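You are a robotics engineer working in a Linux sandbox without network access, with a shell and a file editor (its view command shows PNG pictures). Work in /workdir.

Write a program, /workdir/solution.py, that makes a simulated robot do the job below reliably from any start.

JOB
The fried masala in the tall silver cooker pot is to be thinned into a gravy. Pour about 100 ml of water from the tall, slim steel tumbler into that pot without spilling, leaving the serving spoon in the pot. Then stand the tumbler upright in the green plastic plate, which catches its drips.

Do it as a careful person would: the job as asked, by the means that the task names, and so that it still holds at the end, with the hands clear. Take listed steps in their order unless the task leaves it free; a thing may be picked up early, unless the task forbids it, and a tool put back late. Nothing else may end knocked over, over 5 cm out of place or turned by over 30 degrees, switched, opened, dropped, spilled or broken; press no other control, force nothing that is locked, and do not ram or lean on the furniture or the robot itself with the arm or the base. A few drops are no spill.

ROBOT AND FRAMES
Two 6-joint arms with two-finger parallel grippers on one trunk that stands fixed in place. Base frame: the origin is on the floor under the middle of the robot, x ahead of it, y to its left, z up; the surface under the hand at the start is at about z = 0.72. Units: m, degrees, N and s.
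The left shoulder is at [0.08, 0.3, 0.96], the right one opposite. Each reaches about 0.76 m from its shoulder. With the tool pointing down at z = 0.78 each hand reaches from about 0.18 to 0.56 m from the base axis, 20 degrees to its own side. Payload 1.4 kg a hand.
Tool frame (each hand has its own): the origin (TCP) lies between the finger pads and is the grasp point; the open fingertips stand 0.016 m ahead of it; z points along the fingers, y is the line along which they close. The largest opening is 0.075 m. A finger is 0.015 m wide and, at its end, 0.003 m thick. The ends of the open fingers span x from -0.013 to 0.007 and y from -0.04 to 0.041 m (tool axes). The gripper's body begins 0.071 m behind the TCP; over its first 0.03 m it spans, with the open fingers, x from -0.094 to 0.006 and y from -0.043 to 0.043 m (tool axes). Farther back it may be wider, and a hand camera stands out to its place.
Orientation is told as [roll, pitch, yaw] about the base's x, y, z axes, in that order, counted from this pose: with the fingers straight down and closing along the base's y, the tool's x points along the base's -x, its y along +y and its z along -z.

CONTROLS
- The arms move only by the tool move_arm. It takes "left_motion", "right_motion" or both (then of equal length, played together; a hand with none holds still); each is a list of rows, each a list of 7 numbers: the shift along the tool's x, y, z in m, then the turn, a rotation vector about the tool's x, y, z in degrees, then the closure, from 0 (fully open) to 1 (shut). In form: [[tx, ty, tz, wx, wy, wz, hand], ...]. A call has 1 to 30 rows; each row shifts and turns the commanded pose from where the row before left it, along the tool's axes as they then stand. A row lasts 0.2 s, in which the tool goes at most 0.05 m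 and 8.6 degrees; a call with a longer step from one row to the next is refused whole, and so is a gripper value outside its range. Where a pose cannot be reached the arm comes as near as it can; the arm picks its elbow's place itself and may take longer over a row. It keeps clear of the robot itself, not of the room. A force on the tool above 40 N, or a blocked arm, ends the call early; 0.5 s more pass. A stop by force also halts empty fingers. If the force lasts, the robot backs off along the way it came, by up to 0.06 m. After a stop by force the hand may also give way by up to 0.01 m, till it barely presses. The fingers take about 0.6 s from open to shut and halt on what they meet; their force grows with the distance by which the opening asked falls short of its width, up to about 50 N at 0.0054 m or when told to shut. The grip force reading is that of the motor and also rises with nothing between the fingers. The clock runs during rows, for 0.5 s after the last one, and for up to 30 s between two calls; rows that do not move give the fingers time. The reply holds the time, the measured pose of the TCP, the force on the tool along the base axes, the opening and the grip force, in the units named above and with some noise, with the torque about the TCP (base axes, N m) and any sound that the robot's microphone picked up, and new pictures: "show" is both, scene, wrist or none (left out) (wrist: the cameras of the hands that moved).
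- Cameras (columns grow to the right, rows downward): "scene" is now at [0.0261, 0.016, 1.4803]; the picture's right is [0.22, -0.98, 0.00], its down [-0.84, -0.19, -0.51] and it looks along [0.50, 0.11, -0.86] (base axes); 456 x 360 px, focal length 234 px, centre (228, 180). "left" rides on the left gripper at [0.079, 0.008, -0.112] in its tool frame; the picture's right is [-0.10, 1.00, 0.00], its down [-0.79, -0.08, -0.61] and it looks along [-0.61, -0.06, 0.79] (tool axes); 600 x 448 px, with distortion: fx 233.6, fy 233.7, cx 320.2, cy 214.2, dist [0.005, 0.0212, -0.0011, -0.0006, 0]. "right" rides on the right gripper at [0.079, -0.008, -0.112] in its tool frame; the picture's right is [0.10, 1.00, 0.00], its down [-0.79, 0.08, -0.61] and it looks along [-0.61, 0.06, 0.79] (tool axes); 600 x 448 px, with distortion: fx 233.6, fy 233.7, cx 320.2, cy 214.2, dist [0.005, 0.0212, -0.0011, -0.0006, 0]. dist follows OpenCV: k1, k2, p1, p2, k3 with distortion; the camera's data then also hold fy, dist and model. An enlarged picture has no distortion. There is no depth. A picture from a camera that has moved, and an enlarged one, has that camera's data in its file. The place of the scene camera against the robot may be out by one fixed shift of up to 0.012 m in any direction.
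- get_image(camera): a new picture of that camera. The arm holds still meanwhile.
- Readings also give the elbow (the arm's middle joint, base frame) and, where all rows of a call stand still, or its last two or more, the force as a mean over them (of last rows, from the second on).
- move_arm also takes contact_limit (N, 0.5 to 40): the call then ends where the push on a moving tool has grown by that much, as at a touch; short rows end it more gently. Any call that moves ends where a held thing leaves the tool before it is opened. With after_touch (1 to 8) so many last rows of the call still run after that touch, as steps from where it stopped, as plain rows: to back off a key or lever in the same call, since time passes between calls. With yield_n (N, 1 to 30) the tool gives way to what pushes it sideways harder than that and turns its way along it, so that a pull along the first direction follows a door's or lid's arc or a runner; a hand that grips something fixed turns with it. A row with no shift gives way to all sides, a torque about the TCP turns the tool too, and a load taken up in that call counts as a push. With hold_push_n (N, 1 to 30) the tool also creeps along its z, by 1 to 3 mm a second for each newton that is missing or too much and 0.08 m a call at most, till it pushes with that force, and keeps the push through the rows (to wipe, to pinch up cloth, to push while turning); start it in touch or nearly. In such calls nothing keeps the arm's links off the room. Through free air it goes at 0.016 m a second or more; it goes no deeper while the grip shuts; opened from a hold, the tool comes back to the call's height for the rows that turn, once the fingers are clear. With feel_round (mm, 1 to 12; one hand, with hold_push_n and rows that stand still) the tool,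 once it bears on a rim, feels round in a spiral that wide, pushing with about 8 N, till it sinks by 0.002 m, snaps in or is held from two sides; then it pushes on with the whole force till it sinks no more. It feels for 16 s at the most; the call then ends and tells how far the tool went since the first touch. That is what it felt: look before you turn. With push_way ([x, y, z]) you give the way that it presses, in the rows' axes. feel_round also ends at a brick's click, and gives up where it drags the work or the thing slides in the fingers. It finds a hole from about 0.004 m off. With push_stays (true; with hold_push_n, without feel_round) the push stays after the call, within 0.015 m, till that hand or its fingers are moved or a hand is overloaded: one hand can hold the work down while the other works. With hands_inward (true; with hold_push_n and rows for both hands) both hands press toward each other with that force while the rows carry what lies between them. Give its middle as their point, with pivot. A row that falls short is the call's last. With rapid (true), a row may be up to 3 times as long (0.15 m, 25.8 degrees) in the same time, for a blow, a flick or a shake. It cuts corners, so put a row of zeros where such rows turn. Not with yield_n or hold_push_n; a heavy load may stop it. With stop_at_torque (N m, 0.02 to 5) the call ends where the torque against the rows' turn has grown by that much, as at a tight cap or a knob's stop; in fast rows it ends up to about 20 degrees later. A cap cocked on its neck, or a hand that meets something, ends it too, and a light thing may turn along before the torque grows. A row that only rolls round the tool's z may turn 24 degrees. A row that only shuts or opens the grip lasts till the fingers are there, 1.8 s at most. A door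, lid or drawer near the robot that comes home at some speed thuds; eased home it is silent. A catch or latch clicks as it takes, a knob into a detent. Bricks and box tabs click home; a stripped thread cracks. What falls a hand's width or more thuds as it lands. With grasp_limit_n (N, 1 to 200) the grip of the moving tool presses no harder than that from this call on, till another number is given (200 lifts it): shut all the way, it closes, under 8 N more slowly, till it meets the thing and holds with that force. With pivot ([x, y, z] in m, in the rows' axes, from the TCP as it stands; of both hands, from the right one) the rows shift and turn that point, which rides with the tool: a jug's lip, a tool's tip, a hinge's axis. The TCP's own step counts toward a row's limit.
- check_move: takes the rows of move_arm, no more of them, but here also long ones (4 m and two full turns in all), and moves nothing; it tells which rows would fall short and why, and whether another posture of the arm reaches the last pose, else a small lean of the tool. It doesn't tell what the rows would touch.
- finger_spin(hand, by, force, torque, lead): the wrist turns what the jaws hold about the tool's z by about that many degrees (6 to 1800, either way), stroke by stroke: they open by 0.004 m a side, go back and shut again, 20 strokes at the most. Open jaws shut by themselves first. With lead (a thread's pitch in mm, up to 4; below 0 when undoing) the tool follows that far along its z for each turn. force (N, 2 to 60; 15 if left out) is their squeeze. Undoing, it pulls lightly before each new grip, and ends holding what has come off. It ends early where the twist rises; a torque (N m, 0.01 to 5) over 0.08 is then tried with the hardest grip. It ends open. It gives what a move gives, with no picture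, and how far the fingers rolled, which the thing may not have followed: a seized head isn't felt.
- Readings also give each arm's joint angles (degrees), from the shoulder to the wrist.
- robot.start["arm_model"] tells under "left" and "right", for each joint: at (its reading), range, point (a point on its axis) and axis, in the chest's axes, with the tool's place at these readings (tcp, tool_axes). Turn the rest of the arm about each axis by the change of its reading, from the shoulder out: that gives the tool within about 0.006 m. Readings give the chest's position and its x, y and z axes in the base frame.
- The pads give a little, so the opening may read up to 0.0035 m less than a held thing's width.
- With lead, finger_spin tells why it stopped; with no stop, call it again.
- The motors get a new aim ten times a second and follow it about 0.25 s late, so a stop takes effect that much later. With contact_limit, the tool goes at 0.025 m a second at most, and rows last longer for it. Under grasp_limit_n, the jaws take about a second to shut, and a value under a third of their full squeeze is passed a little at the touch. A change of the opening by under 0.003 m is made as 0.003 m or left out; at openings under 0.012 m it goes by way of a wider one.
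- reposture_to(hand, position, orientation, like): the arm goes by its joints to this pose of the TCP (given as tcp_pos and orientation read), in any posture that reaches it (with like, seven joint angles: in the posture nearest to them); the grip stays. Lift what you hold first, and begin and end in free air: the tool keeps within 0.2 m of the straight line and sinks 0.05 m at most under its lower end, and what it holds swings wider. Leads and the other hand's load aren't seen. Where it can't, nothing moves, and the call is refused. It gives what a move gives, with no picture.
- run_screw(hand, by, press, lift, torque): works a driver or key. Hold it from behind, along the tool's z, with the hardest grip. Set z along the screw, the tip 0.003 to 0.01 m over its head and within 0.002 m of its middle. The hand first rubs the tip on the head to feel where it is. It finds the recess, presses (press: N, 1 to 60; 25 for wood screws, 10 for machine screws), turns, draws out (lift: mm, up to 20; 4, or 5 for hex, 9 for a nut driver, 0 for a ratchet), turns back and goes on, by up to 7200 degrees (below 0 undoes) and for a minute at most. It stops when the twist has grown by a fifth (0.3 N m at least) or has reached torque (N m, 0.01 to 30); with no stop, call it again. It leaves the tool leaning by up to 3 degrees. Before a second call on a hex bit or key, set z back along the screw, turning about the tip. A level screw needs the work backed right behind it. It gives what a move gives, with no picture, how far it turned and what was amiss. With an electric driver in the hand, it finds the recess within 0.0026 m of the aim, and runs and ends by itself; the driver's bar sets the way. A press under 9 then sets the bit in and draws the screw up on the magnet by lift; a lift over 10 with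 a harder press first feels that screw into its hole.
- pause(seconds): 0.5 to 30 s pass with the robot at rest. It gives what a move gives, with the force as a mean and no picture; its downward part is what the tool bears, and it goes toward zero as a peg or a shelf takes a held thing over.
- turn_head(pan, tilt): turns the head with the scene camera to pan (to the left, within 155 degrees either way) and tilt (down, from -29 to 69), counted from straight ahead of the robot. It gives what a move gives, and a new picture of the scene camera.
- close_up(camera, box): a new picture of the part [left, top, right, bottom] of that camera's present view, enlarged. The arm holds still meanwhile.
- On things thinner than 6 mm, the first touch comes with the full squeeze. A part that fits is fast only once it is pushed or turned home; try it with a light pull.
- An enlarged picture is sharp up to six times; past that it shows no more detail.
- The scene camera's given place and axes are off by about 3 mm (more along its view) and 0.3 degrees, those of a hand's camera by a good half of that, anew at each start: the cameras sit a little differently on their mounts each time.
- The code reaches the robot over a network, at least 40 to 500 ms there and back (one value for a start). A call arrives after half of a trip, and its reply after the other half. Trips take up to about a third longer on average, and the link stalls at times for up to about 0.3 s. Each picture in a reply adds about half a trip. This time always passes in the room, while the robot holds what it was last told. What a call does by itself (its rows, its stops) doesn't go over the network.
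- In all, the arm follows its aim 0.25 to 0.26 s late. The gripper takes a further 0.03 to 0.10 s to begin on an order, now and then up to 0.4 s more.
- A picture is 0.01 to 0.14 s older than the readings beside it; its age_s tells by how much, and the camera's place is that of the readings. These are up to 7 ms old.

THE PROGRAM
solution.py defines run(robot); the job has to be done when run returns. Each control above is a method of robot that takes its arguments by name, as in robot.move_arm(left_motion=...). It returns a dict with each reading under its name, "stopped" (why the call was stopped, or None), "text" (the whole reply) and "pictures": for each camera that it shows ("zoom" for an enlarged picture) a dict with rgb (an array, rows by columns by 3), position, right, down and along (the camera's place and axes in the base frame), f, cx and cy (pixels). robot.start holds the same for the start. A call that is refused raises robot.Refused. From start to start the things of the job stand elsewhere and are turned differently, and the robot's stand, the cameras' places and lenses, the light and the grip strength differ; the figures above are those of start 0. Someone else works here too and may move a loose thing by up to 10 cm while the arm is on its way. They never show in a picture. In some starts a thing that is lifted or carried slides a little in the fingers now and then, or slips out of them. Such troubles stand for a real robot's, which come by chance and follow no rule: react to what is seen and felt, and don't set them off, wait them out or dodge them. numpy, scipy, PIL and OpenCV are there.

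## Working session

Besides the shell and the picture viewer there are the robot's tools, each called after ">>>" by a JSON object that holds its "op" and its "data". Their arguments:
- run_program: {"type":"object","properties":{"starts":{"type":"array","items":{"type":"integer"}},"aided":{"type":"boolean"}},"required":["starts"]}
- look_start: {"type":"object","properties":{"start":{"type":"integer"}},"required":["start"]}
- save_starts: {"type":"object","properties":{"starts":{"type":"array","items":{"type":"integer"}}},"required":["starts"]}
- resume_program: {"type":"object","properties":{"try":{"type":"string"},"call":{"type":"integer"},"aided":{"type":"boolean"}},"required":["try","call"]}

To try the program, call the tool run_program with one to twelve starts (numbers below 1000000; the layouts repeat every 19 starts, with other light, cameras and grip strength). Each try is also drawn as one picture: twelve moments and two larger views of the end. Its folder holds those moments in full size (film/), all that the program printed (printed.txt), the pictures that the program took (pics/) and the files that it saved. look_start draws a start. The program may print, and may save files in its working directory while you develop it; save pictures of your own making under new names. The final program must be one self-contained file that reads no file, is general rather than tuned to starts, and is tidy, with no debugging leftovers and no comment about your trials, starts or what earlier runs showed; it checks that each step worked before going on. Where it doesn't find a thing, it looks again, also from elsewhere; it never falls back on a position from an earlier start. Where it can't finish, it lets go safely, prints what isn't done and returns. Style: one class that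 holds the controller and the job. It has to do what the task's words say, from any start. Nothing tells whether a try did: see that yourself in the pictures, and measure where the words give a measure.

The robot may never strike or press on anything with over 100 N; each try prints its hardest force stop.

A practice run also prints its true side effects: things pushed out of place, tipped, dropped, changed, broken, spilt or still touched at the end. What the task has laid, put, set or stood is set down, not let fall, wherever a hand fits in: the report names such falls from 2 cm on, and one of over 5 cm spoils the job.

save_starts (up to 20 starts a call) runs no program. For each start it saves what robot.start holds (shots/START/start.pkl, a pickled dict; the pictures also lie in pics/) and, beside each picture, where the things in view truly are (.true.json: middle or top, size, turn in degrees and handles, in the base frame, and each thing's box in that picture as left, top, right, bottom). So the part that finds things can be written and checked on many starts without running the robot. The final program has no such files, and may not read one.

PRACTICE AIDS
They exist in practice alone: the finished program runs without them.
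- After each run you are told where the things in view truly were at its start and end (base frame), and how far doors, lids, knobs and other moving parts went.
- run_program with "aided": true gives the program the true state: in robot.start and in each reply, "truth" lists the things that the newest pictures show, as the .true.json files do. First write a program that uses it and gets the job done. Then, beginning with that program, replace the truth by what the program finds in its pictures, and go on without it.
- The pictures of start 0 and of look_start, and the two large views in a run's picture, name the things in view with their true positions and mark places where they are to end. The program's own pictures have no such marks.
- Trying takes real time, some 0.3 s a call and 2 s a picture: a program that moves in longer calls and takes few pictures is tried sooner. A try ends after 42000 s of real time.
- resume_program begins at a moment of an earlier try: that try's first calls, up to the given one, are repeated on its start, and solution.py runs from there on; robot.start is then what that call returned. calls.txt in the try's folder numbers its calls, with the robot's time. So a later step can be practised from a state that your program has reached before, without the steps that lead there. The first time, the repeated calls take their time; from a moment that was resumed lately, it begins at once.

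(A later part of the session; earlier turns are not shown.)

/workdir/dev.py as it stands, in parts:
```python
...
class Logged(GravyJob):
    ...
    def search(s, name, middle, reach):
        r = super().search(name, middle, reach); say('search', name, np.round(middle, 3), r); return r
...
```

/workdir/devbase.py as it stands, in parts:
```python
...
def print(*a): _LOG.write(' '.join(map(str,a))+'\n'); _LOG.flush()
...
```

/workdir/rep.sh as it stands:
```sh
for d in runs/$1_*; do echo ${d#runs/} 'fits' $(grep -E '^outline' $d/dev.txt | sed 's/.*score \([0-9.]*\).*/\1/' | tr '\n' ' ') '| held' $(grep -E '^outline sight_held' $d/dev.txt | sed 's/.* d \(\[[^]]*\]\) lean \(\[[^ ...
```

>>> {"op": "run_program", "data": {"starts": [0,2,4,6,9,13], "aided": true}}

```text
start 0: the program ran to its end; ended at 294 s after 153 calls; force stops 0; side effects: none; picture: runs/022_start0/film.png
truly, at the start (base frame, m): steel tumbler middle [0.542, 0.008, 0.784], turned 51.0 degrees; pressure cooker pot middle [0.58, 0.25, 0.788], turned 90.0 degrees; green plastic plate middle [0.539, -0.197, 0.729], turned -37.0 degrees; steel serving spoon middle [0.597, 0.282, 0.812], turned 61.0 degrees; eggshell half middle [0.729, 0.109, 0.732], turned -150.0 degrees; aluminium cover plate middle [0.808, -0.265, 0.801], turned -90.0 degrees; eggshell half middle [0.776, 0.189, 0.732], turned 110.0 degrees; eggshell half middle [0.763, 0.143, 0.732], turned 160.0 degrees; black iron pot middle [0.808, -0.265, 0.764], turned -90.0 degrees; spent match middle [0.725, 0.06, 0.721], turned -35.0 degrees
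truly, at the end (base frame, m): steel tumbler middle [0.524, -0.216, 0.788], turned 49.0 degrees; pressure cooker pot middle [0.58, 0.25, 0.788], turned 90.0 degrees; green plastic plate middle [0.539, -0.197, 0.729], turned -37.0 degrees; steel mixing bowl middle [0.78, -0.57, 0.751], turned -90.0 degrees; steel serving spoon middle [0.597, 0.282, 0.812], turned 61.0 degrees
truly, parts that move: power key slides from 0 (shut) to 2 (open) mm: -0 at the start, -0 to -0 on the way, -0 at the end; black gas knob turns from 0 (shut) to 160 (open) degrees: 0 at the start, 0 to 0 on the way, 0 at the end; plus key slides from 0 (shut) to 2 (open) mm: -0 at the start, -0 to -0 on the way, -0 at the end
Poured 100 ml into the pot.
The tumbler stands in the plate.

start 2: the program ran to its end; ended at 310 s after 200 calls; force stops 0; side effects: none; picture: runs/022_start2/film.png
truly, at the start (base frame, m): steel tumbler middle [0.678, -0.045, 0.784], turned -119.0 degrees; pressure cooker pot middle [0.58, 0.2, 0.788], turned 90.0 degrees; green plastic plate middle [0.492, -0.173, 0.729], turned -167.0 degrees; steel serving spoon middle [0.597, 0.232, 0.812], turned 61.0 degrees; aluminium cover plate middle [0.808, -0.315, 0.801], turned -90.0 degrees; matchbox middle [0.772, 0.428, 0.727], turned -42.0 degrees; black iron pot middle [0.808, -0.315, 0.764], turned -90.0 degrees; eggshell half middle [0.729, 0.059, 0.732], turned -150.0 degrees; eggshell half middle [0.776, 0.139, 0.732], turned 110.0 degrees; soya chunk middle [0.789, -0.154, 0.728], turned 108.0 degrees; open soya chunk packet middle [0.785, -0.146, 0.734]; eggshell half middle [0.763, 0.093, 0.732], turned 160.0 degrees
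truly, at the end (base frame, m): steel tumbler middle [0.495, -0.17, 0.788], turned -89.0 degrees; pressure cooker pot middle [0.58, 0.2, 0.788], turned 90.0 degrees; green plastic plate middle [0.494, -0.173, 0.729], turned -167.0 degrees; aluminium cover plate middle [0.808, -0.315, 0.801], turned -90.0 degrees; steel mixing bowl middle [0.78, -0.62, 0.751], turned -90.0 degrees
truly, parts that move: power key slides from 0 (shut) to 2 (open) mm: -0 at the start, -0 to -0 on the way, -0 at the end; black gas knob turns from 0 (shut) to 160 (open) degrees: 0 at the start, 0 to 0 on the way, 0 at the end; plus key slides from 0 (shut) to 2 (open) mm: -0 at the start, -0 to -0 on the way, -0 at the end; minus key slides from 0 (shut) to 2 (open) mm: -0 at the start, -0 to -0 on the way, -0 at the end
Poured 100 ml into the pot.
The tumbler stands in the plate.

start 4: the program ran to its end; ended at 298 s after 169 calls; force stops 0; side effects: none; picture: runs/022_start4/film.png
truly, at the start (base frame, m): steel tumbler middle [0.649, -0.09, 0.784], turned -159.0 degrees; pressure cooker pot middle [0.58, 0.15, 0.788], turned 90.0 degrees; green plastic plate middle [0.533, -0.307, 0.729], turned 110.0 degrees; steel serving spoon middle [0.597, 0.182, 0.812], turned 61.0 degrees; matchbox middle [0.772, 0.378, 0.727], turned -42.0 degrees; aluminium cover plate middle [0.808, -0.365, 0.801], turned -90.0 degrees; open soya chunk packet middle [0.785, -0.196, 0.734]; soya chunk middle [0.789, -0.204, 0.728], turned 108.0 degrees; black iron pot middle [0.808, -0.365, 0.764], turned -90.0 degrees
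truly, at the end (base frame, m): steel tumbler middle [0.537, -0.303, 0.788], turned -151.0 degrees; pressure cooker pot middle [0.58, 0.15, 0.788], turned 90.0 degrees; green plastic plate middle [0.54, -0.305, 0.729], turned 108.0 degrees; aluminium cover plate middle [0.808, -0.365, 0.801], turned -90.0 degrees; black iron pot middle [0.808, -0.365, 0.764], turned -90.0 degrees
truly, parts that move: power key slides from 0 (shut) to 2 (open) mm: -0 at the start, -0 to -0 on the way, -0 at the end; plus key slides from 0 (shut) to 2 (open) mm: -0 at the start, -0 to -0 on the way, -0 at the end; black gas knob turns from 0 (shut) to 160 (open) degrees: 0 at the start, 0 to 0 on the way, 0 at the end; minus key slides from 0 (shut) to 2 (open) mm: -0 at the start, -0 to -0 on the way, -0 at the end
Poured 100 ml into the pot.
The tumbler stands in the plate.

start 6: the program ran to its end; ended at 218 s after 123 calls; force stops 0; side effects: none; picture: runs/022_start6/film.png
truly, at the start (base frame, m): steel tumbler middle [0.705, 0.012, 0.784], turned 65.0 degrees; pressure cooker pot middle [0.63, 0.25, 0.788], turned 90.0 degrees; green plastic plate middle [0.563, -0.223, 0.729], turned 89.0 degrees; steel serving spoon middle [0.647, 0.282, 0.812], turned 61.0 degrees
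truly, at the end (base frame, m): steel tumbler middle [0.544, -0.196, 0.788], turned 48.0 degrees; pressure cooker pot middle [0.63, 0.25, 0.788], turned 90.0 degrees; green plastic plate middle [0.562, -0.222, 0.729], turned 89.0 degrees
truly, parts that move: power key slides from 0 (shut) to 2 (open) mm: -0 at the start, -0 to -0 on the way, -0 at the end; black gas knob turns from 0 (shut) to 160 (open) degrees: 0 at the start, 0 to 0 on the way, 0 at the end; plus key slides from 0 (shut) to 2 (open) mm: -0 at the start, -0 to -0 on the way, -0 at the end
Poured 100 ml into the pot.
The tumbler stands in the plate.

start 9: the program ran to its end; ended at 344 s after 203 calls; force stops 0; side effects: none; picture: runs/022_start9/film.png
truly, at the start (base frame, m): steel tumbler middle [0.417, 0.053, 0.784], turned -103.0 degrees; pressure cooker pot middle [0.53, 0.25, 0.788], turned 90.0 degrees; green plastic plate middle [0.537, -0.173, 0.729], turned 15.0 degrees; steel serving spoon middle [0.547, 0.282, 0.812], turned 61.0 degrees; aluminium cover plate middle [0.758, -0.265, 0.801], turned -90.0 degrees; eggshell half middle [0.679, 0.109, 0.732], turned -150.0 degrees; eggshell half middle [0.726, 0.189, 0.732], turned 110.0 degrees; black iron pot middle [0.758, -0.265, 0.764], turned -90.0 degrees; eggshell half middle [0.713, 0.143, 0.732], turned 160.0 degrees; eggshell half middle [0.773, 0.209, 0.732], turned -40.0 degrees; eggshell half middle [0.766, 0.166, 0.732], turned 10.0 degrees; soya chunk middle [0.719, -0.082, 0.728], turned -171.0 degrees; soya chunk middle [0.739, -0.104, 0.728], turned 108.0 degrees; open soya chunk packet middle [0.735, -0.096, 0.734]; blue jar lid middle [0.748, 0.061, 0.838], turned -90.0 degrees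; eggshell half middle [0.798, 0.281, 0.732], turned -90.0 degrees
truly, at the end (base frame, m): steel tumbler middle [0.532, -0.165, 0.788], turned -129.0 degrees; pressure cooker pot middle [0.53, 0.25, 0.788], turned 90.0 degrees; green plastic plate middle [0.533, -0.169, 0.729], turned 12.0 degrees; steel mixing bowl middle [0.73, -0.57, 0.751], turned -90.0 degrees; steel serving spoon middle [0.547, 0.282, 0.812], turned 61.0 degrees; aluminium cover plate middle [0.758, -0.265, 0.801], turned -90.0 degrees; black iron pot middle [0.758, -0.265, 0.764], turned -90.0 degrees; steel teaspoon middle [0.728, -0.694, 0.722], turned -165.0 degrees
truly, parts that move: power key slides from 0 (shut) to 2 (open) mm: -0 at the start, -0 to -0 on the way, -0 at the end; black gas knob turns from 0 (shut) to 160 (open) degrees: 0 at the start, 0 to 0 on the way, 0 at the end; plus key slides from 0 (shut) to 2 (open) mm: -0 at the start, -0 to -0 on the way, -0 at the end; minus key slides from 0 (shut) to 2 (open) mm: -0 at the start, -0 to -0 on the way, -0 at the end
Poured 100 ml into the pot.
The tumbler stands in the plate.

start 13: the program ran to its end; ended at 287 s after 175 calls; force stops 0; side effects: none; picture: runs/022_start13/film.png
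truly, at the start (base frame, m): steel tumbler middle [0.424, -0.067, 0.784], turned -8.0 degrees; pressure cooker pot middle [0.53, 0.2, 0.788], turned 90.0 degrees; green plastic plate middle [0.473, -0.251, 0.729], turned 154.0 degrees; steel serving spoon middle [0.547, 0.232, 0.812], turned 61.0 degrees; aluminium cover plate middle [0.758, -0.315, 0.801], turned -90.0 degrees; matchbox middle [0.722, 0.428, 0.727], turned -42.0 degrees; black iron pot middle [0.758, -0.315, 0.764], turned -90.0 degrees; soya chunk middle [0.719, -0.132, 0.728], turned -171.0 degrees; eggshell half middle [0.726, 0.139, 0.732], turned 110.0 degrees; soya chunk middle [0.739, -0.154, 0.728], turned 108.0 degrees; open soya chunk packet middle [0.735, -0.146, 0.734]; eggshell half middle [0.679, 0.059, 0.732], turned -150.0 degrees; eggshell half middle [0.713, 0.093, 0.732], turned 160.0 degrees; soya chunk middle [0.739, -0.133, 0.727], turned 52.0 degrees; soya chunk middle [0.757, -0.152, 0.729], turned 11.0 degrees; eggshell half middle [0.773, 0.159, 0.732], turned -40.0 degrees
truly, at the end (base frame, m): steel tumbler middle [0.475, -0.245, 0.788], turned -65.0 degrees; pressure cooker pot middle [0.53, 0.2, 0.788], turned 90.0 degrees; green plastic plate middle [0.473, -0.251, 0.729], turned 154.0 degrees; aluminium cover plate middle [0.758, -0.315, 0.801], turned -90.0 degrees; steel mixing bowl middle [0.73, -0.62, 0.751], turned -90.0 degrees; black iron pot middle [0.758, -0.315, 0.764], turned -90.0 degrees; steel serving spoon middle [0.547, 0.232, 0.812], turned 61.0 degrees
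truly, parts that move: power key slides from 0 (shut) to 2 (open) mm: -0 at the start, -0 to -0 on the way, -0 at the end; black gas knob turns from 0 (shut) to 160 (open) degrees: 0 at the start, 0 to 0 on the way, 0 at the end; plus key slides from 0 (shut) to 2 (open) mm: -0 at the start, -0 to -0 on the way, -0 at the end; minus key slides from 0 (shut) to 2 (open) mm: -0 at the start, -0 to -0 on the way, -0 at the end
Poured 100 ml into the pot.
The tumbler stands in the plate.
```

```bash
cd /workdir; for d in runs/022_*; do echo "== $d"; grep -E "^FAULT|^MAKEWAY|^LETGO|^TROUBLE|^STOPPED|text:|^outline|RuntimeError|^search|^TIP|^END" $d/dev.txt | sed -E 's/ tool .*//; s/^outline sight_/  /; s/^search ([a-z]+) \[[^]]*\]/  s \1/' | awk '{printf "%s |", $0} /FAULT|LETGO|TIP|END/ {print ""}' | tr -s ' ' | cut -c1-900; done
```

```text
== runs/022_start0
 s pot [0.5775 0.2546] | s plate [ 0.5356 -0.195 ] | s tumbler [0.5409 0.0093] |FAULT tumbler [-0.0638 -0.0274] |
MAKEWAY | s plate [ 0.5356 -0.195 ] | s tumbler [0.5408 0.0093] | standing d [ 6.2 -5.8 -3.8] lean [-2.2 -0.6] score 0.39 |FAULT late [-0.0147 -0.0444 0. ] |
 standing d [ -1. 15.8 -15.3] lean [ 0.2 -3.6] score 0.35 | s tumbler [0.5409 0.0091] | standing d [ 8.4 5.1 -5. ] lean [-0.2 -1. ] score 0.29 |LETGO ~~~~~~~~~~~~~~~~~~~^^^^^^^^^^^^^^^^^^^^^^^^^^^ |
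 raise RuntimeError("the hand's camera does not show the tumbler where it was") |RuntimeError: the hand's camera does not show the tumbler where it was | s pot [0.5775 0.2546] | s plate [ 0.5355 -0.195 ] | s tumbler [0.5409 0.0092] | standing d [ 6.2 -5.7 -4. ] lean [-2.3 -0.5] score 0.38 | standing d [ 5.3 -0.8 2. ] lean [-0.8 -0.7] score 0.62 | s tumbler [0.5409 0.009 ] | standing d [-0. -2.2 1.1] lean [ 0.2 -0.9] score 0.57 | standing d [-0. -0.2 1.1] lean [ 0.1 -0.1] score 0.54 | standing d [-0.4 -0.1 0.1] lean [ 0.1 -0.2] score 0.54 | held d [0.3 0.6 0.5] lean [ 0.3 -0. ] score 0.61 |FAULT letgo |
LETGO Traceback (most recent call last): |
 if s.once('letgo'): say('FAULT letgo'); raise RuntimeError('injected') |
RuntimeError: injected | held d [-2.4 1.3 0.7] lean [ 1.5 -2.4] score 0.54 | s pot [0.5775 0.2546] | s plate [ 0.5357 -0.195 ] | s tumbler [0.5465 0.0108] | standing d [ 6.8 -4.9 -3.9] lean [-2.2 -0.6] score 0.41 | standing d [ 5. -1.2 2. ] lean [-0.8 -0.8] score 0.6 | s tumbler [0.5465 0.0107] | standing d [-0.3 -2.5 0.8] lean [ 0. -0.8] score 0.59 | standing d [0.4 0.3 1.4] lean [0.2 0.2] score 0.5 | standing d [-0.7 2.5 0.2] lean [ 0.2 -0.2] score 0.5 | held d [ 0.1 -1.5 1. ] lean [ 1.3 -0.3] score 0.61 |FAULT pot [-0.0425 -0.0371] |
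MAKEWAY | s pot [0.5775 0.2547] | held d [ 4.7 0.3 13.7] lean [-1.8 -0.7] score 0.49 |TIP at 234.2 |
FAULT plate [-0.0119 -0.0763] |
 held d [-1.9 -0.4 0. ] lean [ 0.2 -0.4] score 0.57 |MAKEWAY | s plate [ 0.5357 -0.1949] | held d [0.2 0.5 3.9] lean [ 0.2 -3.9] score 0.36 |FAULT retake [-0.0243 -0.0258] |
 s plate [ 0.5354 -0.1942] | s tumbler [ 0.5253 -0.2178] |END at 289.9 |
== runs/022_start13
 s pot [0.5268 0.1958] | s plate [ 0.4684 -0.2553] | s tumbler [ 0.4215 -0.0725] |FAULT tumbler [ 0.0475 -0.0315] |
MAKEWAY | s tumbler [ 0.4214 -0.0725] | standing d [15.9 5.9 -2.7] lean [ 3. -0.] score 0.35 |FAULT late [ 0.011 -0.0253 0. ] |
 standing d [ 7. 23.7 3.8] lean [ 1.3 -3. ] score 0.56 | s tumbler [ 0.4217 -0.0713] | standing d [0.7 0.4 2.4] lean [-0.1 -0.4] score 0.66 | standing d [0.7 1.9 1.1] lean [-0.1 0.2] score 0.58 | standing d [0.3 0.8 2.2] lean [0.1 0.7] score 0.54 | held d [ 0.6 -0. -0.1] lean [-0.6 -0. ] score 0.52 |FAULT letgo |
LETGO Traceback (most recent call last): |
 if s.once('letgo'): say('FAULT letgo'); raise RuntimeError('injected') |
RuntimeError: injected | held d [-0.2 0.4 0.1] lean [-0.1 0.4] score 0.64 | s pot [0.5268 0.1958] | s plate [ 0.4684 -0.2553] | s tumbler [ 0.4251 -0.066 ] | standing d [12. 6.3 -0.7] lean [ 3.3 -1.3] score 0.37 | standing d [-2.3 2.6 2.9] lean [ 1. -1.1] score 0.66 | s tumbler [ 0.425 -0.0661] | standing d [0.7 0.2 1.2] lean [-0.1 -0.4] score 0.64 | standing d [0.8 2.4 1.4] lean [0.2 0.2] score 0.58 | standing d [-1. 0.7 0.9] lean [ 0.2 -0.2] score 0.57 | held d [0.5 1.6 0.8] lean [1.7 0.3] score 0.46 |FAULT pot [ 0.0404 -0.052 ] |
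MAKEWAY | s pot [0.5269 0.1958] | held d [ 0.4 0.5 12.3] lean [-1.5 -6.8] score 0.53 |TIP at 170.1 |
FAULT plate [ 0.0446 -0.0113] |
 held d [ 0.4 -1.1 -0.9] lean [ 0.1 -0.8] score 0.47 |MAKEWAY | s plate [ 0.4685 -0.2555] | held d [0.6 0.3 2.5] lean [-0. -0.4] score 0.52 |FAULT retake [-0.004 -0.0352] |
 s plate [ 0.4675 -0.2546] | s tumbler [ 0.4676 -0.288 ] | s pot [0.5268 0.1958] | s plate [ 0.4674 -0.2543] | s tumbler [ 0.4676 -0.288 ] | standing d [8.6 8.5 2. ] lean [2.5 0.4] score 0.44 | standing d [-3.6 0.4 1.5] lean [ 1. -2.3] score 0.64 | s tumbler [ 0.4678 -0.2879] | standing d [0.8 2. 0.4] lean [ 0.1 -0.2] score 0.6 | standing d [1.4 0.5 2.6] lean [0.1 0.5] score 0.5 | standing d [-1.7 -0.2 1.2] lean [ 0.2 -0.4] score 0.66 | held d [ 0.1 1. -1.1] lean [ 1.4 -0.2] score 0.6 | held d [ 2.2 -1.2 0.1] lean [-0.7 -0.5] score 0.56 | s plate [ 0.4667 -0.2545] | s tumbler [ 0.4741 -0.2525] |END at 284.5 |
== runs/022_start2
 s pot [0.5722 0.1973] | s plate [ 0.4859 -0.1742] | s tumbler [ 0.6732 -0.0472] |FAULT tumbler [0.0265 0.0753] |
MAKEWAY | s tumbler [ 0.6732 -0.0473] |MAKEWAY | s tumbler [ 0.6732 -0.0473] | standing d [9.9 5.4 0.7] lean [-2. -0.4] score 0.45 |FAULT late [-0.0147 -0.0668 0. ] |
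 standing d [10. 64.9 0.2] lean [ 1.4 -3.3] score 0.23 |LETGO ~~~^^^^^^^^^^^^^^^^^^^^^^^^^^^^^^^^^^^^^^^^^^^ |
 raise RuntimeError("the hand's camera does not show the tumbler where it was") |RuntimeError: the hand's camera does not show the tumbler where it was | s pot [0.5721 0.1974] | s plate [ 0.4859 -0.1742] | s tumbler [ 0.6732 -0.0472] |MAKEWAY | s tumbler [ 0.6733 -0.0474] | standing d [10.3 5.2 0.6] lean [-1.8 -0.5] score 0.47 | standing d [-3.1 2.1 2.4] lean [-0.1 -0.8] score 0.65 | s tumbler [ 0.6734 -0.0474] | standing d [ 1. -2.6 -0. ] lean [ 0.2 -1.2] score 0.61 | standing d [-0.7 0.6 0. ] lean [ 0.4 -1.1] score 0.51 | standing d [-0.3 0.5 1.3] lean [ 0.3 -0.6] score 0.59 | held d [-0.3 1. 0.6] lean [ 0.7 -0.9] score 0.65 |FAULT letgo |
LETGO Traceback (most recent call last): |
 if s.once('letgo'): say('FAULT letgo'); raise RuntimeError('injected') |
RuntimeError: injected | held d [-0.6 -0.1 -1.6] lean [-0.1 0. ] score 0.68 | s pot [0.5721 0.1975] | s plate [ 0.4859 -0.1742] | s tumbler [ 0.6782 -0.0443] |MAKEWAY | s tumbler [ 0.6782 -0.0444] | standing d [10.4 5.2 0.4] lean [-1.9 -0.5] score 0.44 | standing d [-3.5 1.9 2.8] lean [ 0.2 -1.3] score 0.64 | s tumbler [ 0.6784 -0.0444] | standing d [ 0.6 -2.7 0.1] lean [ 0.3 -1.4] score 0.6 | standing d [0.4 1. 0.2] lean [ 0.1 -0.2] score 0.56 | standing d [-0.4 0.4 0.2] lean [0.1 0.1] score 0.59 | held d [-0.9 0.5 2. ] lean [ 1.6 -0.1] score 0.61 |FAULT pot [-0.0316 -0.0055] |
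MAKEWAY | s pot [0.5721 0.1973] | held d [-0.1 0.9 0.2] lean [-0.1 0.5] score 0.65 |TIP at 206.5 |
FAULT plate [-0.0169 -0.0288] |
 held d [-0.1 -0.6 -0. ] lean [ 0.2 -0.4] score 0.68 |MAKEWAY | s plate [ 0.4859 -0.1743] | held d [ 0. 0.2 -0.3] lean [-0.1 0.3] score 0.64 |FAULT retake [ 0.0237 -0.0244] |
 s plate [ 0.4887 -0.1751] | s tumbler [ 0.516 -0.1954] | s pot [0.5722 0.1973] | s plate [ 0.4887 -0.1755] | s tumbler [ 0.516 -0.1953] | standing d [ 8.1 -0.5 0.7] lean [-2.4 -0.8] score 0.53 | standing d [ 2.3 1.3 -0.7] lean [ 0.6 -0.6] score 0.68 | s tumbler [ 0.5158 -0.1952] | standing d [1.2 0.5 1.4] lean [-0. -1.2] score 0.73 | standing d [0.5 0.7 1.3] lean [0. 0.1] score 0.61 | standing d [-0.3 1.4 0.5] lean [ 0. -0.2] score 0.68 | held d [0.8 0.5 1.1] lean [0. 0.6] score 0.64 | held d [-0.7 0.4 0. ] lean [ 0.1 -0.3] score 0.61 | s plate [ 0.4856 -0.1743] | s tumbler [ 0.4926 -0.1734] |END at 308.9 |
== runs/022_start4
 s pot [0.5868 0.1536] | s plate [ 0.5394 -0.3051] | s tumbler [ 0.6581 -0.0884] |FAULT tumbler [-0.0039 0.0409] |
MAKEWAY | s tumbler [ 0.6581 -0.0884] | standing d [-2. 2.8 -3.1] lean [0.9 0.6] score 0.38 |FAULT late [-0.0005 -0.0495 0. ] |
 standing d [10.8 44.1 5. ] lean [ 1.1 -1.3] score 0.42 | s tumbler [ 0.6582 -0.0885] | standing d [-1.2 2.5 1.4] lean [-0.6 -0.8] score 0.5 | standing d [-0.4 0.3 0.2] lean [ 0.2 -0.8] score 0.54 | standing d [-0.7 0.3 0.3] lean [ 0.1 -1.2] score 0.52 | held d [ 0.1 0.1 -0.2] lean [ 0. -1.6] score 0.58 |FAULT letgo |
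LETGO Traceback (most recent call last): |
 if s.once('letgo'): say('FAULT letgo'); raise RuntimeError('injected') |
RuntimeError: injected | held d [-0.4 -0.3 11.2] lean [ 0.1 -4.1] score 0.5 | s pot [0.5869 0.1534] | s plate [ 0.5394 -0.3051] | s tumbler [ 0.6585 -0.0864] | standing d [-2.2 2.6 -3.1] lean [1.3 0.5] score 0.41 | standing d [-7.5 -1.3 4.7] lean [-0.1 -2.5] score 0.58 | s tumbler [ 0.6585 -0.0865] | standing d [0.7 3. 1.1] lean [ 0.2 -0.6] score 0.57 | standing d [-0.8 -0.6 0.8] lean [0.1 0.1] score 0.53 | standing d [-0.7 -0. -0.2] lean [ 0.3 -0.8] score 0.54 | held d [-0.2 -0.2 -0.1] lean [ 0.2 -1. ] score 0.57 |FAULT pot [-0.026 0.0409] |
MAKEWAY | s pot [0.5868 0.1536] | held d [-2.1 1.3 22.2] lean [ 0.3 -6.9] score 0.49 |TIP at 174.5 |
FAULT plate [ 0.0162 -0.0475] |
 held d [ 2.2 -1. 0.2] lean [-0.3 -0.6] score 0.41 |MAKEWAY | s plate [ 0.5393 -0.3051] | held d [-1.2 -0.1 3.6] lean [-0.1 -0.8] score 0.48 |FAULT retake [0.0275 0.0211] |
 s plate [ 0.5457 -0.3032] | s tumbler [ 0.5755 -0.2869] | s pot [0.5869 0.1534] | s plate [ 0.5458 -0.3032] | s tumbler [ 0.5755 -0.2869] |MAKEWAY | s tumbler [ 0.5755 -0.2868] | standing d [-7.5 -3.2 0.9] lean [0.6 0.3] score 0.5 | standing d [-4.8 -0.1 2.1] lean [ 0.7 -1.9] score 0.71 | s tumbler [ 0.5755 -0.2868] | standing d [-0.6 0.1 -0.1] lean [ 0.2 -0.4] score 0.7 | standing d [ 2.1 -1.9 1.5] lean [-0. -0.1] score 0.71 | standing d [-0.1 0.1 0.3] lean [ 0.1 -0.6] score 0.66 | held d [ 1.3 -0.8 1.1] lean [ 0. -2.3] score 0.66 | held d [ 1.7 0.2 -0.3] lean [1. 2.5] score 0.64 | s plate [ 0.5458 -0.3026] | s tumbler [ 0.5485 -0.3046] |END at 294.7 |
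== runs/022_start6
 s pot [0.6366 0.2521] | s plate [ 0.5703 -0.2249] | s tumbler [0.7155 0.0115] |FAULT tumbler [-0.0215 0.064 ] |
MAKEWAY | s tumbler [0.7156 0.0114] | standing d [-0.5 11.6 12.7] lean [-0.1 -3.8] score 0.48 |FAULT late [-0.0097 -0.0519 0. ] |
 standing d [30.7 40.3 5.3] lean [ 0.9 -0.2] score 0.51 | s tumbler [0.7156 0.0114] | standing d [-0.8 4.9 4.3] lean [-0.2 -0.7] score 0.54 | standing d [-1.3 0.4 0.1] lean [ 0.1 -0.2] score 0.56 | standing d [-0.4 -0. 0.8] lean [-0. 0.2] score 0.51 | held d [-0.6 1.6 -0.8] lean [-0.9 -1.1] score 0.53 |FAULT letgo |
LETGO Traceback (most recent call last): |
 if s.once('letgo'): say('FAULT letgo'); raise RuntimeError('injected') |
RuntimeError: injected | held d [-0. -0. 0.5] lean [-0. 0.4] score 0.56 | s pot [0.6366 0.2522] | s plate [ 0.5703 -0.2249] | s tumbler [0.718 0.0158] | standing d [-1. 11.8 13. ] lean [-0.1 -3.5] score 0.47 | standing d [-1. 1.6 6.4] lean [ 0.9 -1. ] score 0.53 | s tumbler [0.7179 0.016 ] | standing d [-2.3 -0.1 0.2] lean [-0.2 -0.8] score 0.58 | standing d [ 0.4 -0. 1.1] lean [ 0.1 -0.2] score 0.58 | standing d [-0.1 0.1 0.9] lean [ 0.1 -0.5] score 0.53 | held d [-0.1 0.1 0.9] lean [-1.2 -0.4] score 0.57 |FAULT pot [-0.0779 -0.046 ] |
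MAKEWAY | s pot [0.6368 0.2522] | held d [-0. 0.9 0.5] lean [-0.1 0.2] score 0.66 |TIP at 169.1 |
FAULT plate [-0.0554 0.065 ] |
 held d [-0.3 -0.7 -0.6] lean [0. 0.1] score 0.64 |MAKEWAY | s plate [ 0.5703 -0.225 ] | held d [-0.3 -0.3 0.3] lean [-0.1 0.5] score 0.61 |FAULT retake [-0.0218 0.0256] |
 s plate [ 0.5683 -0.2235] | s tumbler [ 0.5557 -0.1992] |END at 216.3 |
== runs/022_start9
 s pot [0.5341 0.2423] | s plate [ 0.5412 -0.1833] | s tumbler [0.4217 0.045 ] |FAULT tumbler [0.0736 0.0127] |
MAKEWAY | s tumbler [0.4218 0.0448] |MAKEWAY | s plate [ 0.5412 -0.1834] | standing d [8.6 8.3 2.5] lean [ 2.5 -1.6] score 0.36 |FAULT late [ 0.0192 -0.0769 0. ] |
 standing d [ 4.4 34.9 -10.4] lean [-1.1 -0. ] score 0.01 |LETGO ~~~^^^^^^^^^^^^^^^^^^^^^^^^^^^^^^^^^^^^^^^^^^^ |
 raise RuntimeError("the hand's camera does not show the tumbler where it was") |RuntimeError: the hand's camera does not show the tumbler where it was | s pot [0.5341 0.2424] | s plate [ 0.5412 -0.1832] | s tumbler [0.4217 0.0449] |MAKEWAY | s plate [ 0.5412 -0.1833] | standing d [8.9 8.1 3.1] lean [ 2.4 -1.7] score 0.37 | standing d [1.9 3.5 4.9] lean [ 2.7 -0.7] score 0.49 | s tumbler [0.4219 0.0446] | standing d [-1.5 4. 0.4] lean [0.5 0.8] score 0.57 | standing d [ 1.2 -0.6 2.4] lean [-0.4 -1.2] score 0.49 | standing d [-1. 0.7 -0.9] lean [-0.4 -1.2] score 0.56 | held d [0.5 0.8 0.3] lean [ 1.4 -2.1] score 0.4 |FAULT letgo |
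LETGO Traceback (most recent call last): |
 if s.once('letgo'): say('FAULT letgo'); raise RuntimeError('injected') |
RuntimeError: injected | held d [-0.5 -1.5 0.6] lean [0. 0.9] score 0.39 | s pot [0.5341 0.2424] | s plate [ 0.5412 -0.1833] | s tumbler [0.4261 0.0489] |MAKEWAY | s plate [ 0.5412 -0.1833] | standing d [8. 8.3 3. ] lean [ 2.5 -1.7] score 0.38 | standing d [3.3 4.1 4.9] lean [ 2.7 -0.4] score 0.48 | s tumbler [0.426 0.0489] | standing d [-1.7 3.1 0.9] lean [0.5 0.4] score 0.55 | standing d [0.5 1.9 0.8] lean [-0.3 -0.9] score 0.52 | standing d [-0.4 0.8 0.2] lean [-0.2 -1.1] score 0.52 | held d [ 0.7 -0.4 0.1] lean [ 0.1 -1.8] score 0.42 |FAULT pot [0.0647 0.0038] |
MAKEWAY | s pot [0.5341 0.2423] | held d [-0.3 0.2 1.1] lean [0.1 0.4] score 0.52 |TIP at 231.8 |
FAULT plate [ 0.0273 -0.0588] |
 held d [-0.2 -0.3 -0.7] lean [0. 0.3] score 0.54 |MAKEWAY | s plate [ 0.5414 -0.1833] | held d [-0.2 -0.2 0. ] lean [0.2 0.1] score 0.56 |FAULT retake [-0.014 0.0316] |
 s plate [ 0.5372 -0.1797] | s tumbler [ 0.5312 -0.1509] | s pot [0.5341 0.2423] | s plate [ 0.5372 -0.1796] | s tumbler [ 0.5314 -0.151 ] | standing d [ 0.1 10.1 3.7] lean [ 2.1 -1.3] score 0.54 | standing d [1.1 3.5 3.7] lean [ 2.6 -1.1] score 0.7 | s tumbler [ 0.5315 -0.1509] | standing d [0.6 1. 1.7] lean [ 0.1 -0.6] score 0.68 | standing d [-1.1 2. -0. ] lean [ 0.2 -0. ] score 0.64 | standing d [0.3 3. 0.7] lean [ 0.1 -0. ] score 0.68 | held d [-0.5 -2.4 1.9] lean [1.6 0.2] score 0.59 | held d [ 0.5 -0. -0.3] lean [0. 0.] score 0.56 | s plate [ 0.5366 -0.1793] | s tumbler [ 0.5409 -0.1777] |END at 341.8 |
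```

```bash
cd /workdir; cat > t32.py <<'E'
import glob,re,numpy as np
S=[[] for _ in range(5)];H=[];mv=[];sl=[]
for d in sorted(glob.glob('runs/01[789]_*')+glob.glob('runs/02*')):
    k=0;late=False;last=None
    for l in open(d+'/dev.txt'):
        if l.startswith('FAULT late'): late=True
        if l.startswith('swing'): k=0
        if l.startswith('search tumbler'):
            m=re.findall(r'\[([^]]*)\]',l)
            p=np.array(m[1].split(),float) if len(m)>1 else None
            if k==2: mv.append((d[5:],None if p is None else round(1000*np.linalg.norm(p-last),1)))
            elif p is not None: last=p
        if l.startswith('outline sight_standing'):
            s=float(re.search(r'score ([\d.-]+)',l)[1])
            if not(late and k in(1,2)) and k<5: S[k].append(s)
            if k==2: late=False
            k+=1
        if l.startswith('LETGO'): late=False;k=0
        if l.startswith('outline sight_held'):
            H.append(float(re.search(r'score ([\d.-]+)',l)[1])); m=re.findall(r'\[([^]]*)\]',l); sl.append(np.array((m[0]+' '+m[1]).split(),float))
for s in S+[H]: print(len(s),np.sort(s)[:12],np.median(s))
print([m for m in mv if m[1] is None or m[1]>1.5],len(mv))
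sl=np.array(sl); print(sl[(abs(sl[:,2])>4)|(abs(sl[:,4])>3.5)])
E
python3 t32.py; awk 'length>100' src/*.py | wc -l
```

```text
48 [0.32 0.33 0.35 0.35 0.35 0.35 0.36 0.36 0.36 0.37 0.37 0.37] 0.4
42 [0.48 0.49 0.5  0.52 0.53 0.53 0.53 0.54 0.54 0.56 0.57 0.57] 0.61
42 [0.52 0.53 0.54 0.54 0.54 0.55 0.57 0.57 0.57 0.57 0.57 0.57] 0.61
45 [0.4  0.41 0.44 0.47 0.47 0.47 0.49 0.5  0.5  0.5  0.5  0.51] 0.55
45 [0.5  0.5  0.51 0.51 0.51 0.51 0.52 0.52 0.52 0.53 0.53 0.53] 0.56
141 [0.25 0.36 0.36 0.39 0.39 0.4  0.4  0.41 0.41 0.42 0.44 0.44] 0.57
[] 46
[[ 2.6  0.8  8.4  1.3 -0.6]
 [-2.  -0.9 10.6  0.1 -4.8]
 [ 1.4  0.9  4.1 -0.9 -0.7]
 [-0.1 -1.6  4.1 -0.  -2.6]
 [-6.1 -0.2  1.6 -0.3  9.8]
 [ 1.1 -0.7 11.9  0.1 -5.9]
 [-1.7 -0.5  7.3 -0.1 -2.2]
 [ 1.4  0.6  9.1 -0.3 -4.2]
 [ 0.6  0.3  8.3 -0.2 -4.3]
 [-6.2  4.7 -8.4 -0.7 -0.3]
 [ 6.  -5.   8.5  0.5  0.7]
 [ 0.9  0.6 -0.2  0.9 -4.2]
 [-0.6 -0.5  4.6 -0.1 -1.9]
 [-0.1  0.1  5.8 -0.9 -2.3]
 [-0.9 -0.5  5.3  0.2 -2.1]
 [-3.2 -1.2 14.1  0.7 -6.4]
 [ 4.7  0.3 13.7 -1.8 -0.7]
 [ 0.2  0.5  3.9  0.2 -3.9]
 [ 0.4  0.5 12.3 -1.5 -6.8]
 [-0.4 -0.3 11.2  0.1 -4.1]
 [-2.1  1.3 22.2  0.3 -6.9]]
30
```

```bash
cd /workdir; cp -r src src_v3; cat sub.py; awk 'length>100 {print FILENAME":"FNR": "$0}' src/*.py
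```

```text
def sub(f,a,b,n=1):
    f='/workdir/'+f; s=open(f).read(); assert s.count(a)==n,(f,a,s.count(a)); open(f,'w').write(s.replace(a,b))
src/20_vision.py:39:         """For each blur, arrows across the sharp edges toward their bright side; shading is left out."""
src/20_vision.py:41:         fine, coarse = (np.array(np.gradient(ndimage.gaussian_filter(image, s))[::-1]) for s in (0.7, 3.5))
src/20_vision.py:43:         sharp = np.maximum(strength - 1.6 * np.maximum((fine * coarse).sum(axis=0), 0) / strength, 0)
src/20_vision.py:45:         return {blur: ndimage.gaussian_filter(arrows, (0, blur, blur)) * np.hypot(blur, 1) for blur in blurs}
src/20_vision.py:61:             pool = [guesses] + [random.choice(guesses, 2000) + random.normal(size=(2000, len(spread)))
src/20_vision.py:118:             score = (2 * np.clip((rim - inner) / 0.6, 0, 1) + np.clip((outer - inner) / 0.4, -0.5, 1)
src/20_vision.py:140:                 "tumbler": (self.tumbler_score, self.TABLE_Z + self.HEIGHT, self.RIM_R, 0.003, 0.33)}[name]
src/20_vision.py:173:         depth = np.r_[side, side, 0 * arc + self.HEIGHT, 0 * arc, 0 * arc, np.linspace(0.006, 0.11, 20)]
src/20_vision.py:174:         share = np.r_[0 * side + 1, 0 * side - 1, arc, arc, arc + 0.06, np.tile([-0.3, 0, 0.3, 0], 5)]
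src/20_vision.py:180:         away = np.where((part == "side")[:, None], outward, np.where(depth > 0, -1, 1)[:, None] * axes)
src/20_vision.py:196:         weights = [0.2 if close and "rim" in part else 1.0 for part in self.OUTLINE_PARTS if part != "face"]
src/20_vision.py:199:             axes = Rotation.from_rotvec(guesses[:, 3:] @ frame.T[:2], degrees=True).apply(frame[:, 2])
src/20_vision.py:205:             marks = 0 if close else np.nan_to_num(self.sample(clutter, self.project(picture, face))).mean(axis=1)
src/20_vision.py:206:             return np.average(np.maximum(edge, -reverse * edge), axis=1, weights=weights) - 1.5 * marks
src/25_gauge.py:33:             parts = np.tanh((rim - dark) / 0.5) + np.tanh((rim - inner) / 0.25) + np.tanh((rim - outer) / 0.25)
src/25_gauge.py:53:         """The water in the tumbler, from its sharp bluish patch on the dark steel, and the score."""
src/30_plan.py:36:         return [(mouth + (up - self.GRIP_DEPTH) * UP - (back + self.GRIP_SHORT) * self.level(azimuth),
src/30_plan.py:59:         """The TCP's pose that stands the held tumbler at the station, leaning if the hand needs room."""
src/30_plan.py:86:         """Whether the right arm reaches all tilts of a plan, and the left one a place to watch from."""
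src/30_plan.py:89:                 and any(self.watch_joints(plan, self.tilted(plan, self.GAUGE_TILT), distance) is not None
src/30_plan.py:99:         for near, past, twist in ((0.025, 0.03, 15), (0.032, 0.028, 12), (0.04, 0.024, 10), (0.05, 0.018, 8),
src/50_job.py:21:         """Note where a thing is: sought near a place first, then all over the table in each view."""
src/50_job.py:37:         """Make a move; if these things then do not show, take the arm aside and look for them again."""
src/50_job.py:53:             self.carry([self.holding(self.turn(UP, self.bearing(self.ASIDE)), self.ASIDE + self.GRIP_DEPTH * UP)])
src/50_job.py:71:         seen = self.fit_outline(pos + to_seen @ (mouth - pos), to_seen @ self.turn(UP, azimuth), spread, least)
src/50_job.py:85:         seen = self.fit_outline(pos + axes @ mouth, axes @ frame, (0.003, 0.001, 0.008, 0.7, 5.0), 0.35)
src/50_job.py:106:         for back, spread in ((0.048, (0.004, 0.005, 0.003, 1.5, 1.5)), (0.022, (0.002, 0.003, 0.002, 1.0, 1.0)),
src/50_job.py:145:         """Tilt over the pot; the joints go slowly, as the hand dips while the arm stretches fast."""
src/50_job.py:212:             cling = reached - self.tilt_keeping(self.left) if before - self.left > 3 else cling + 1.5
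src/50_job.py:225:                    speed=0.18 if brisk else 0.12, spin=35 if brisk else 25, left=self.parked("left"))
```

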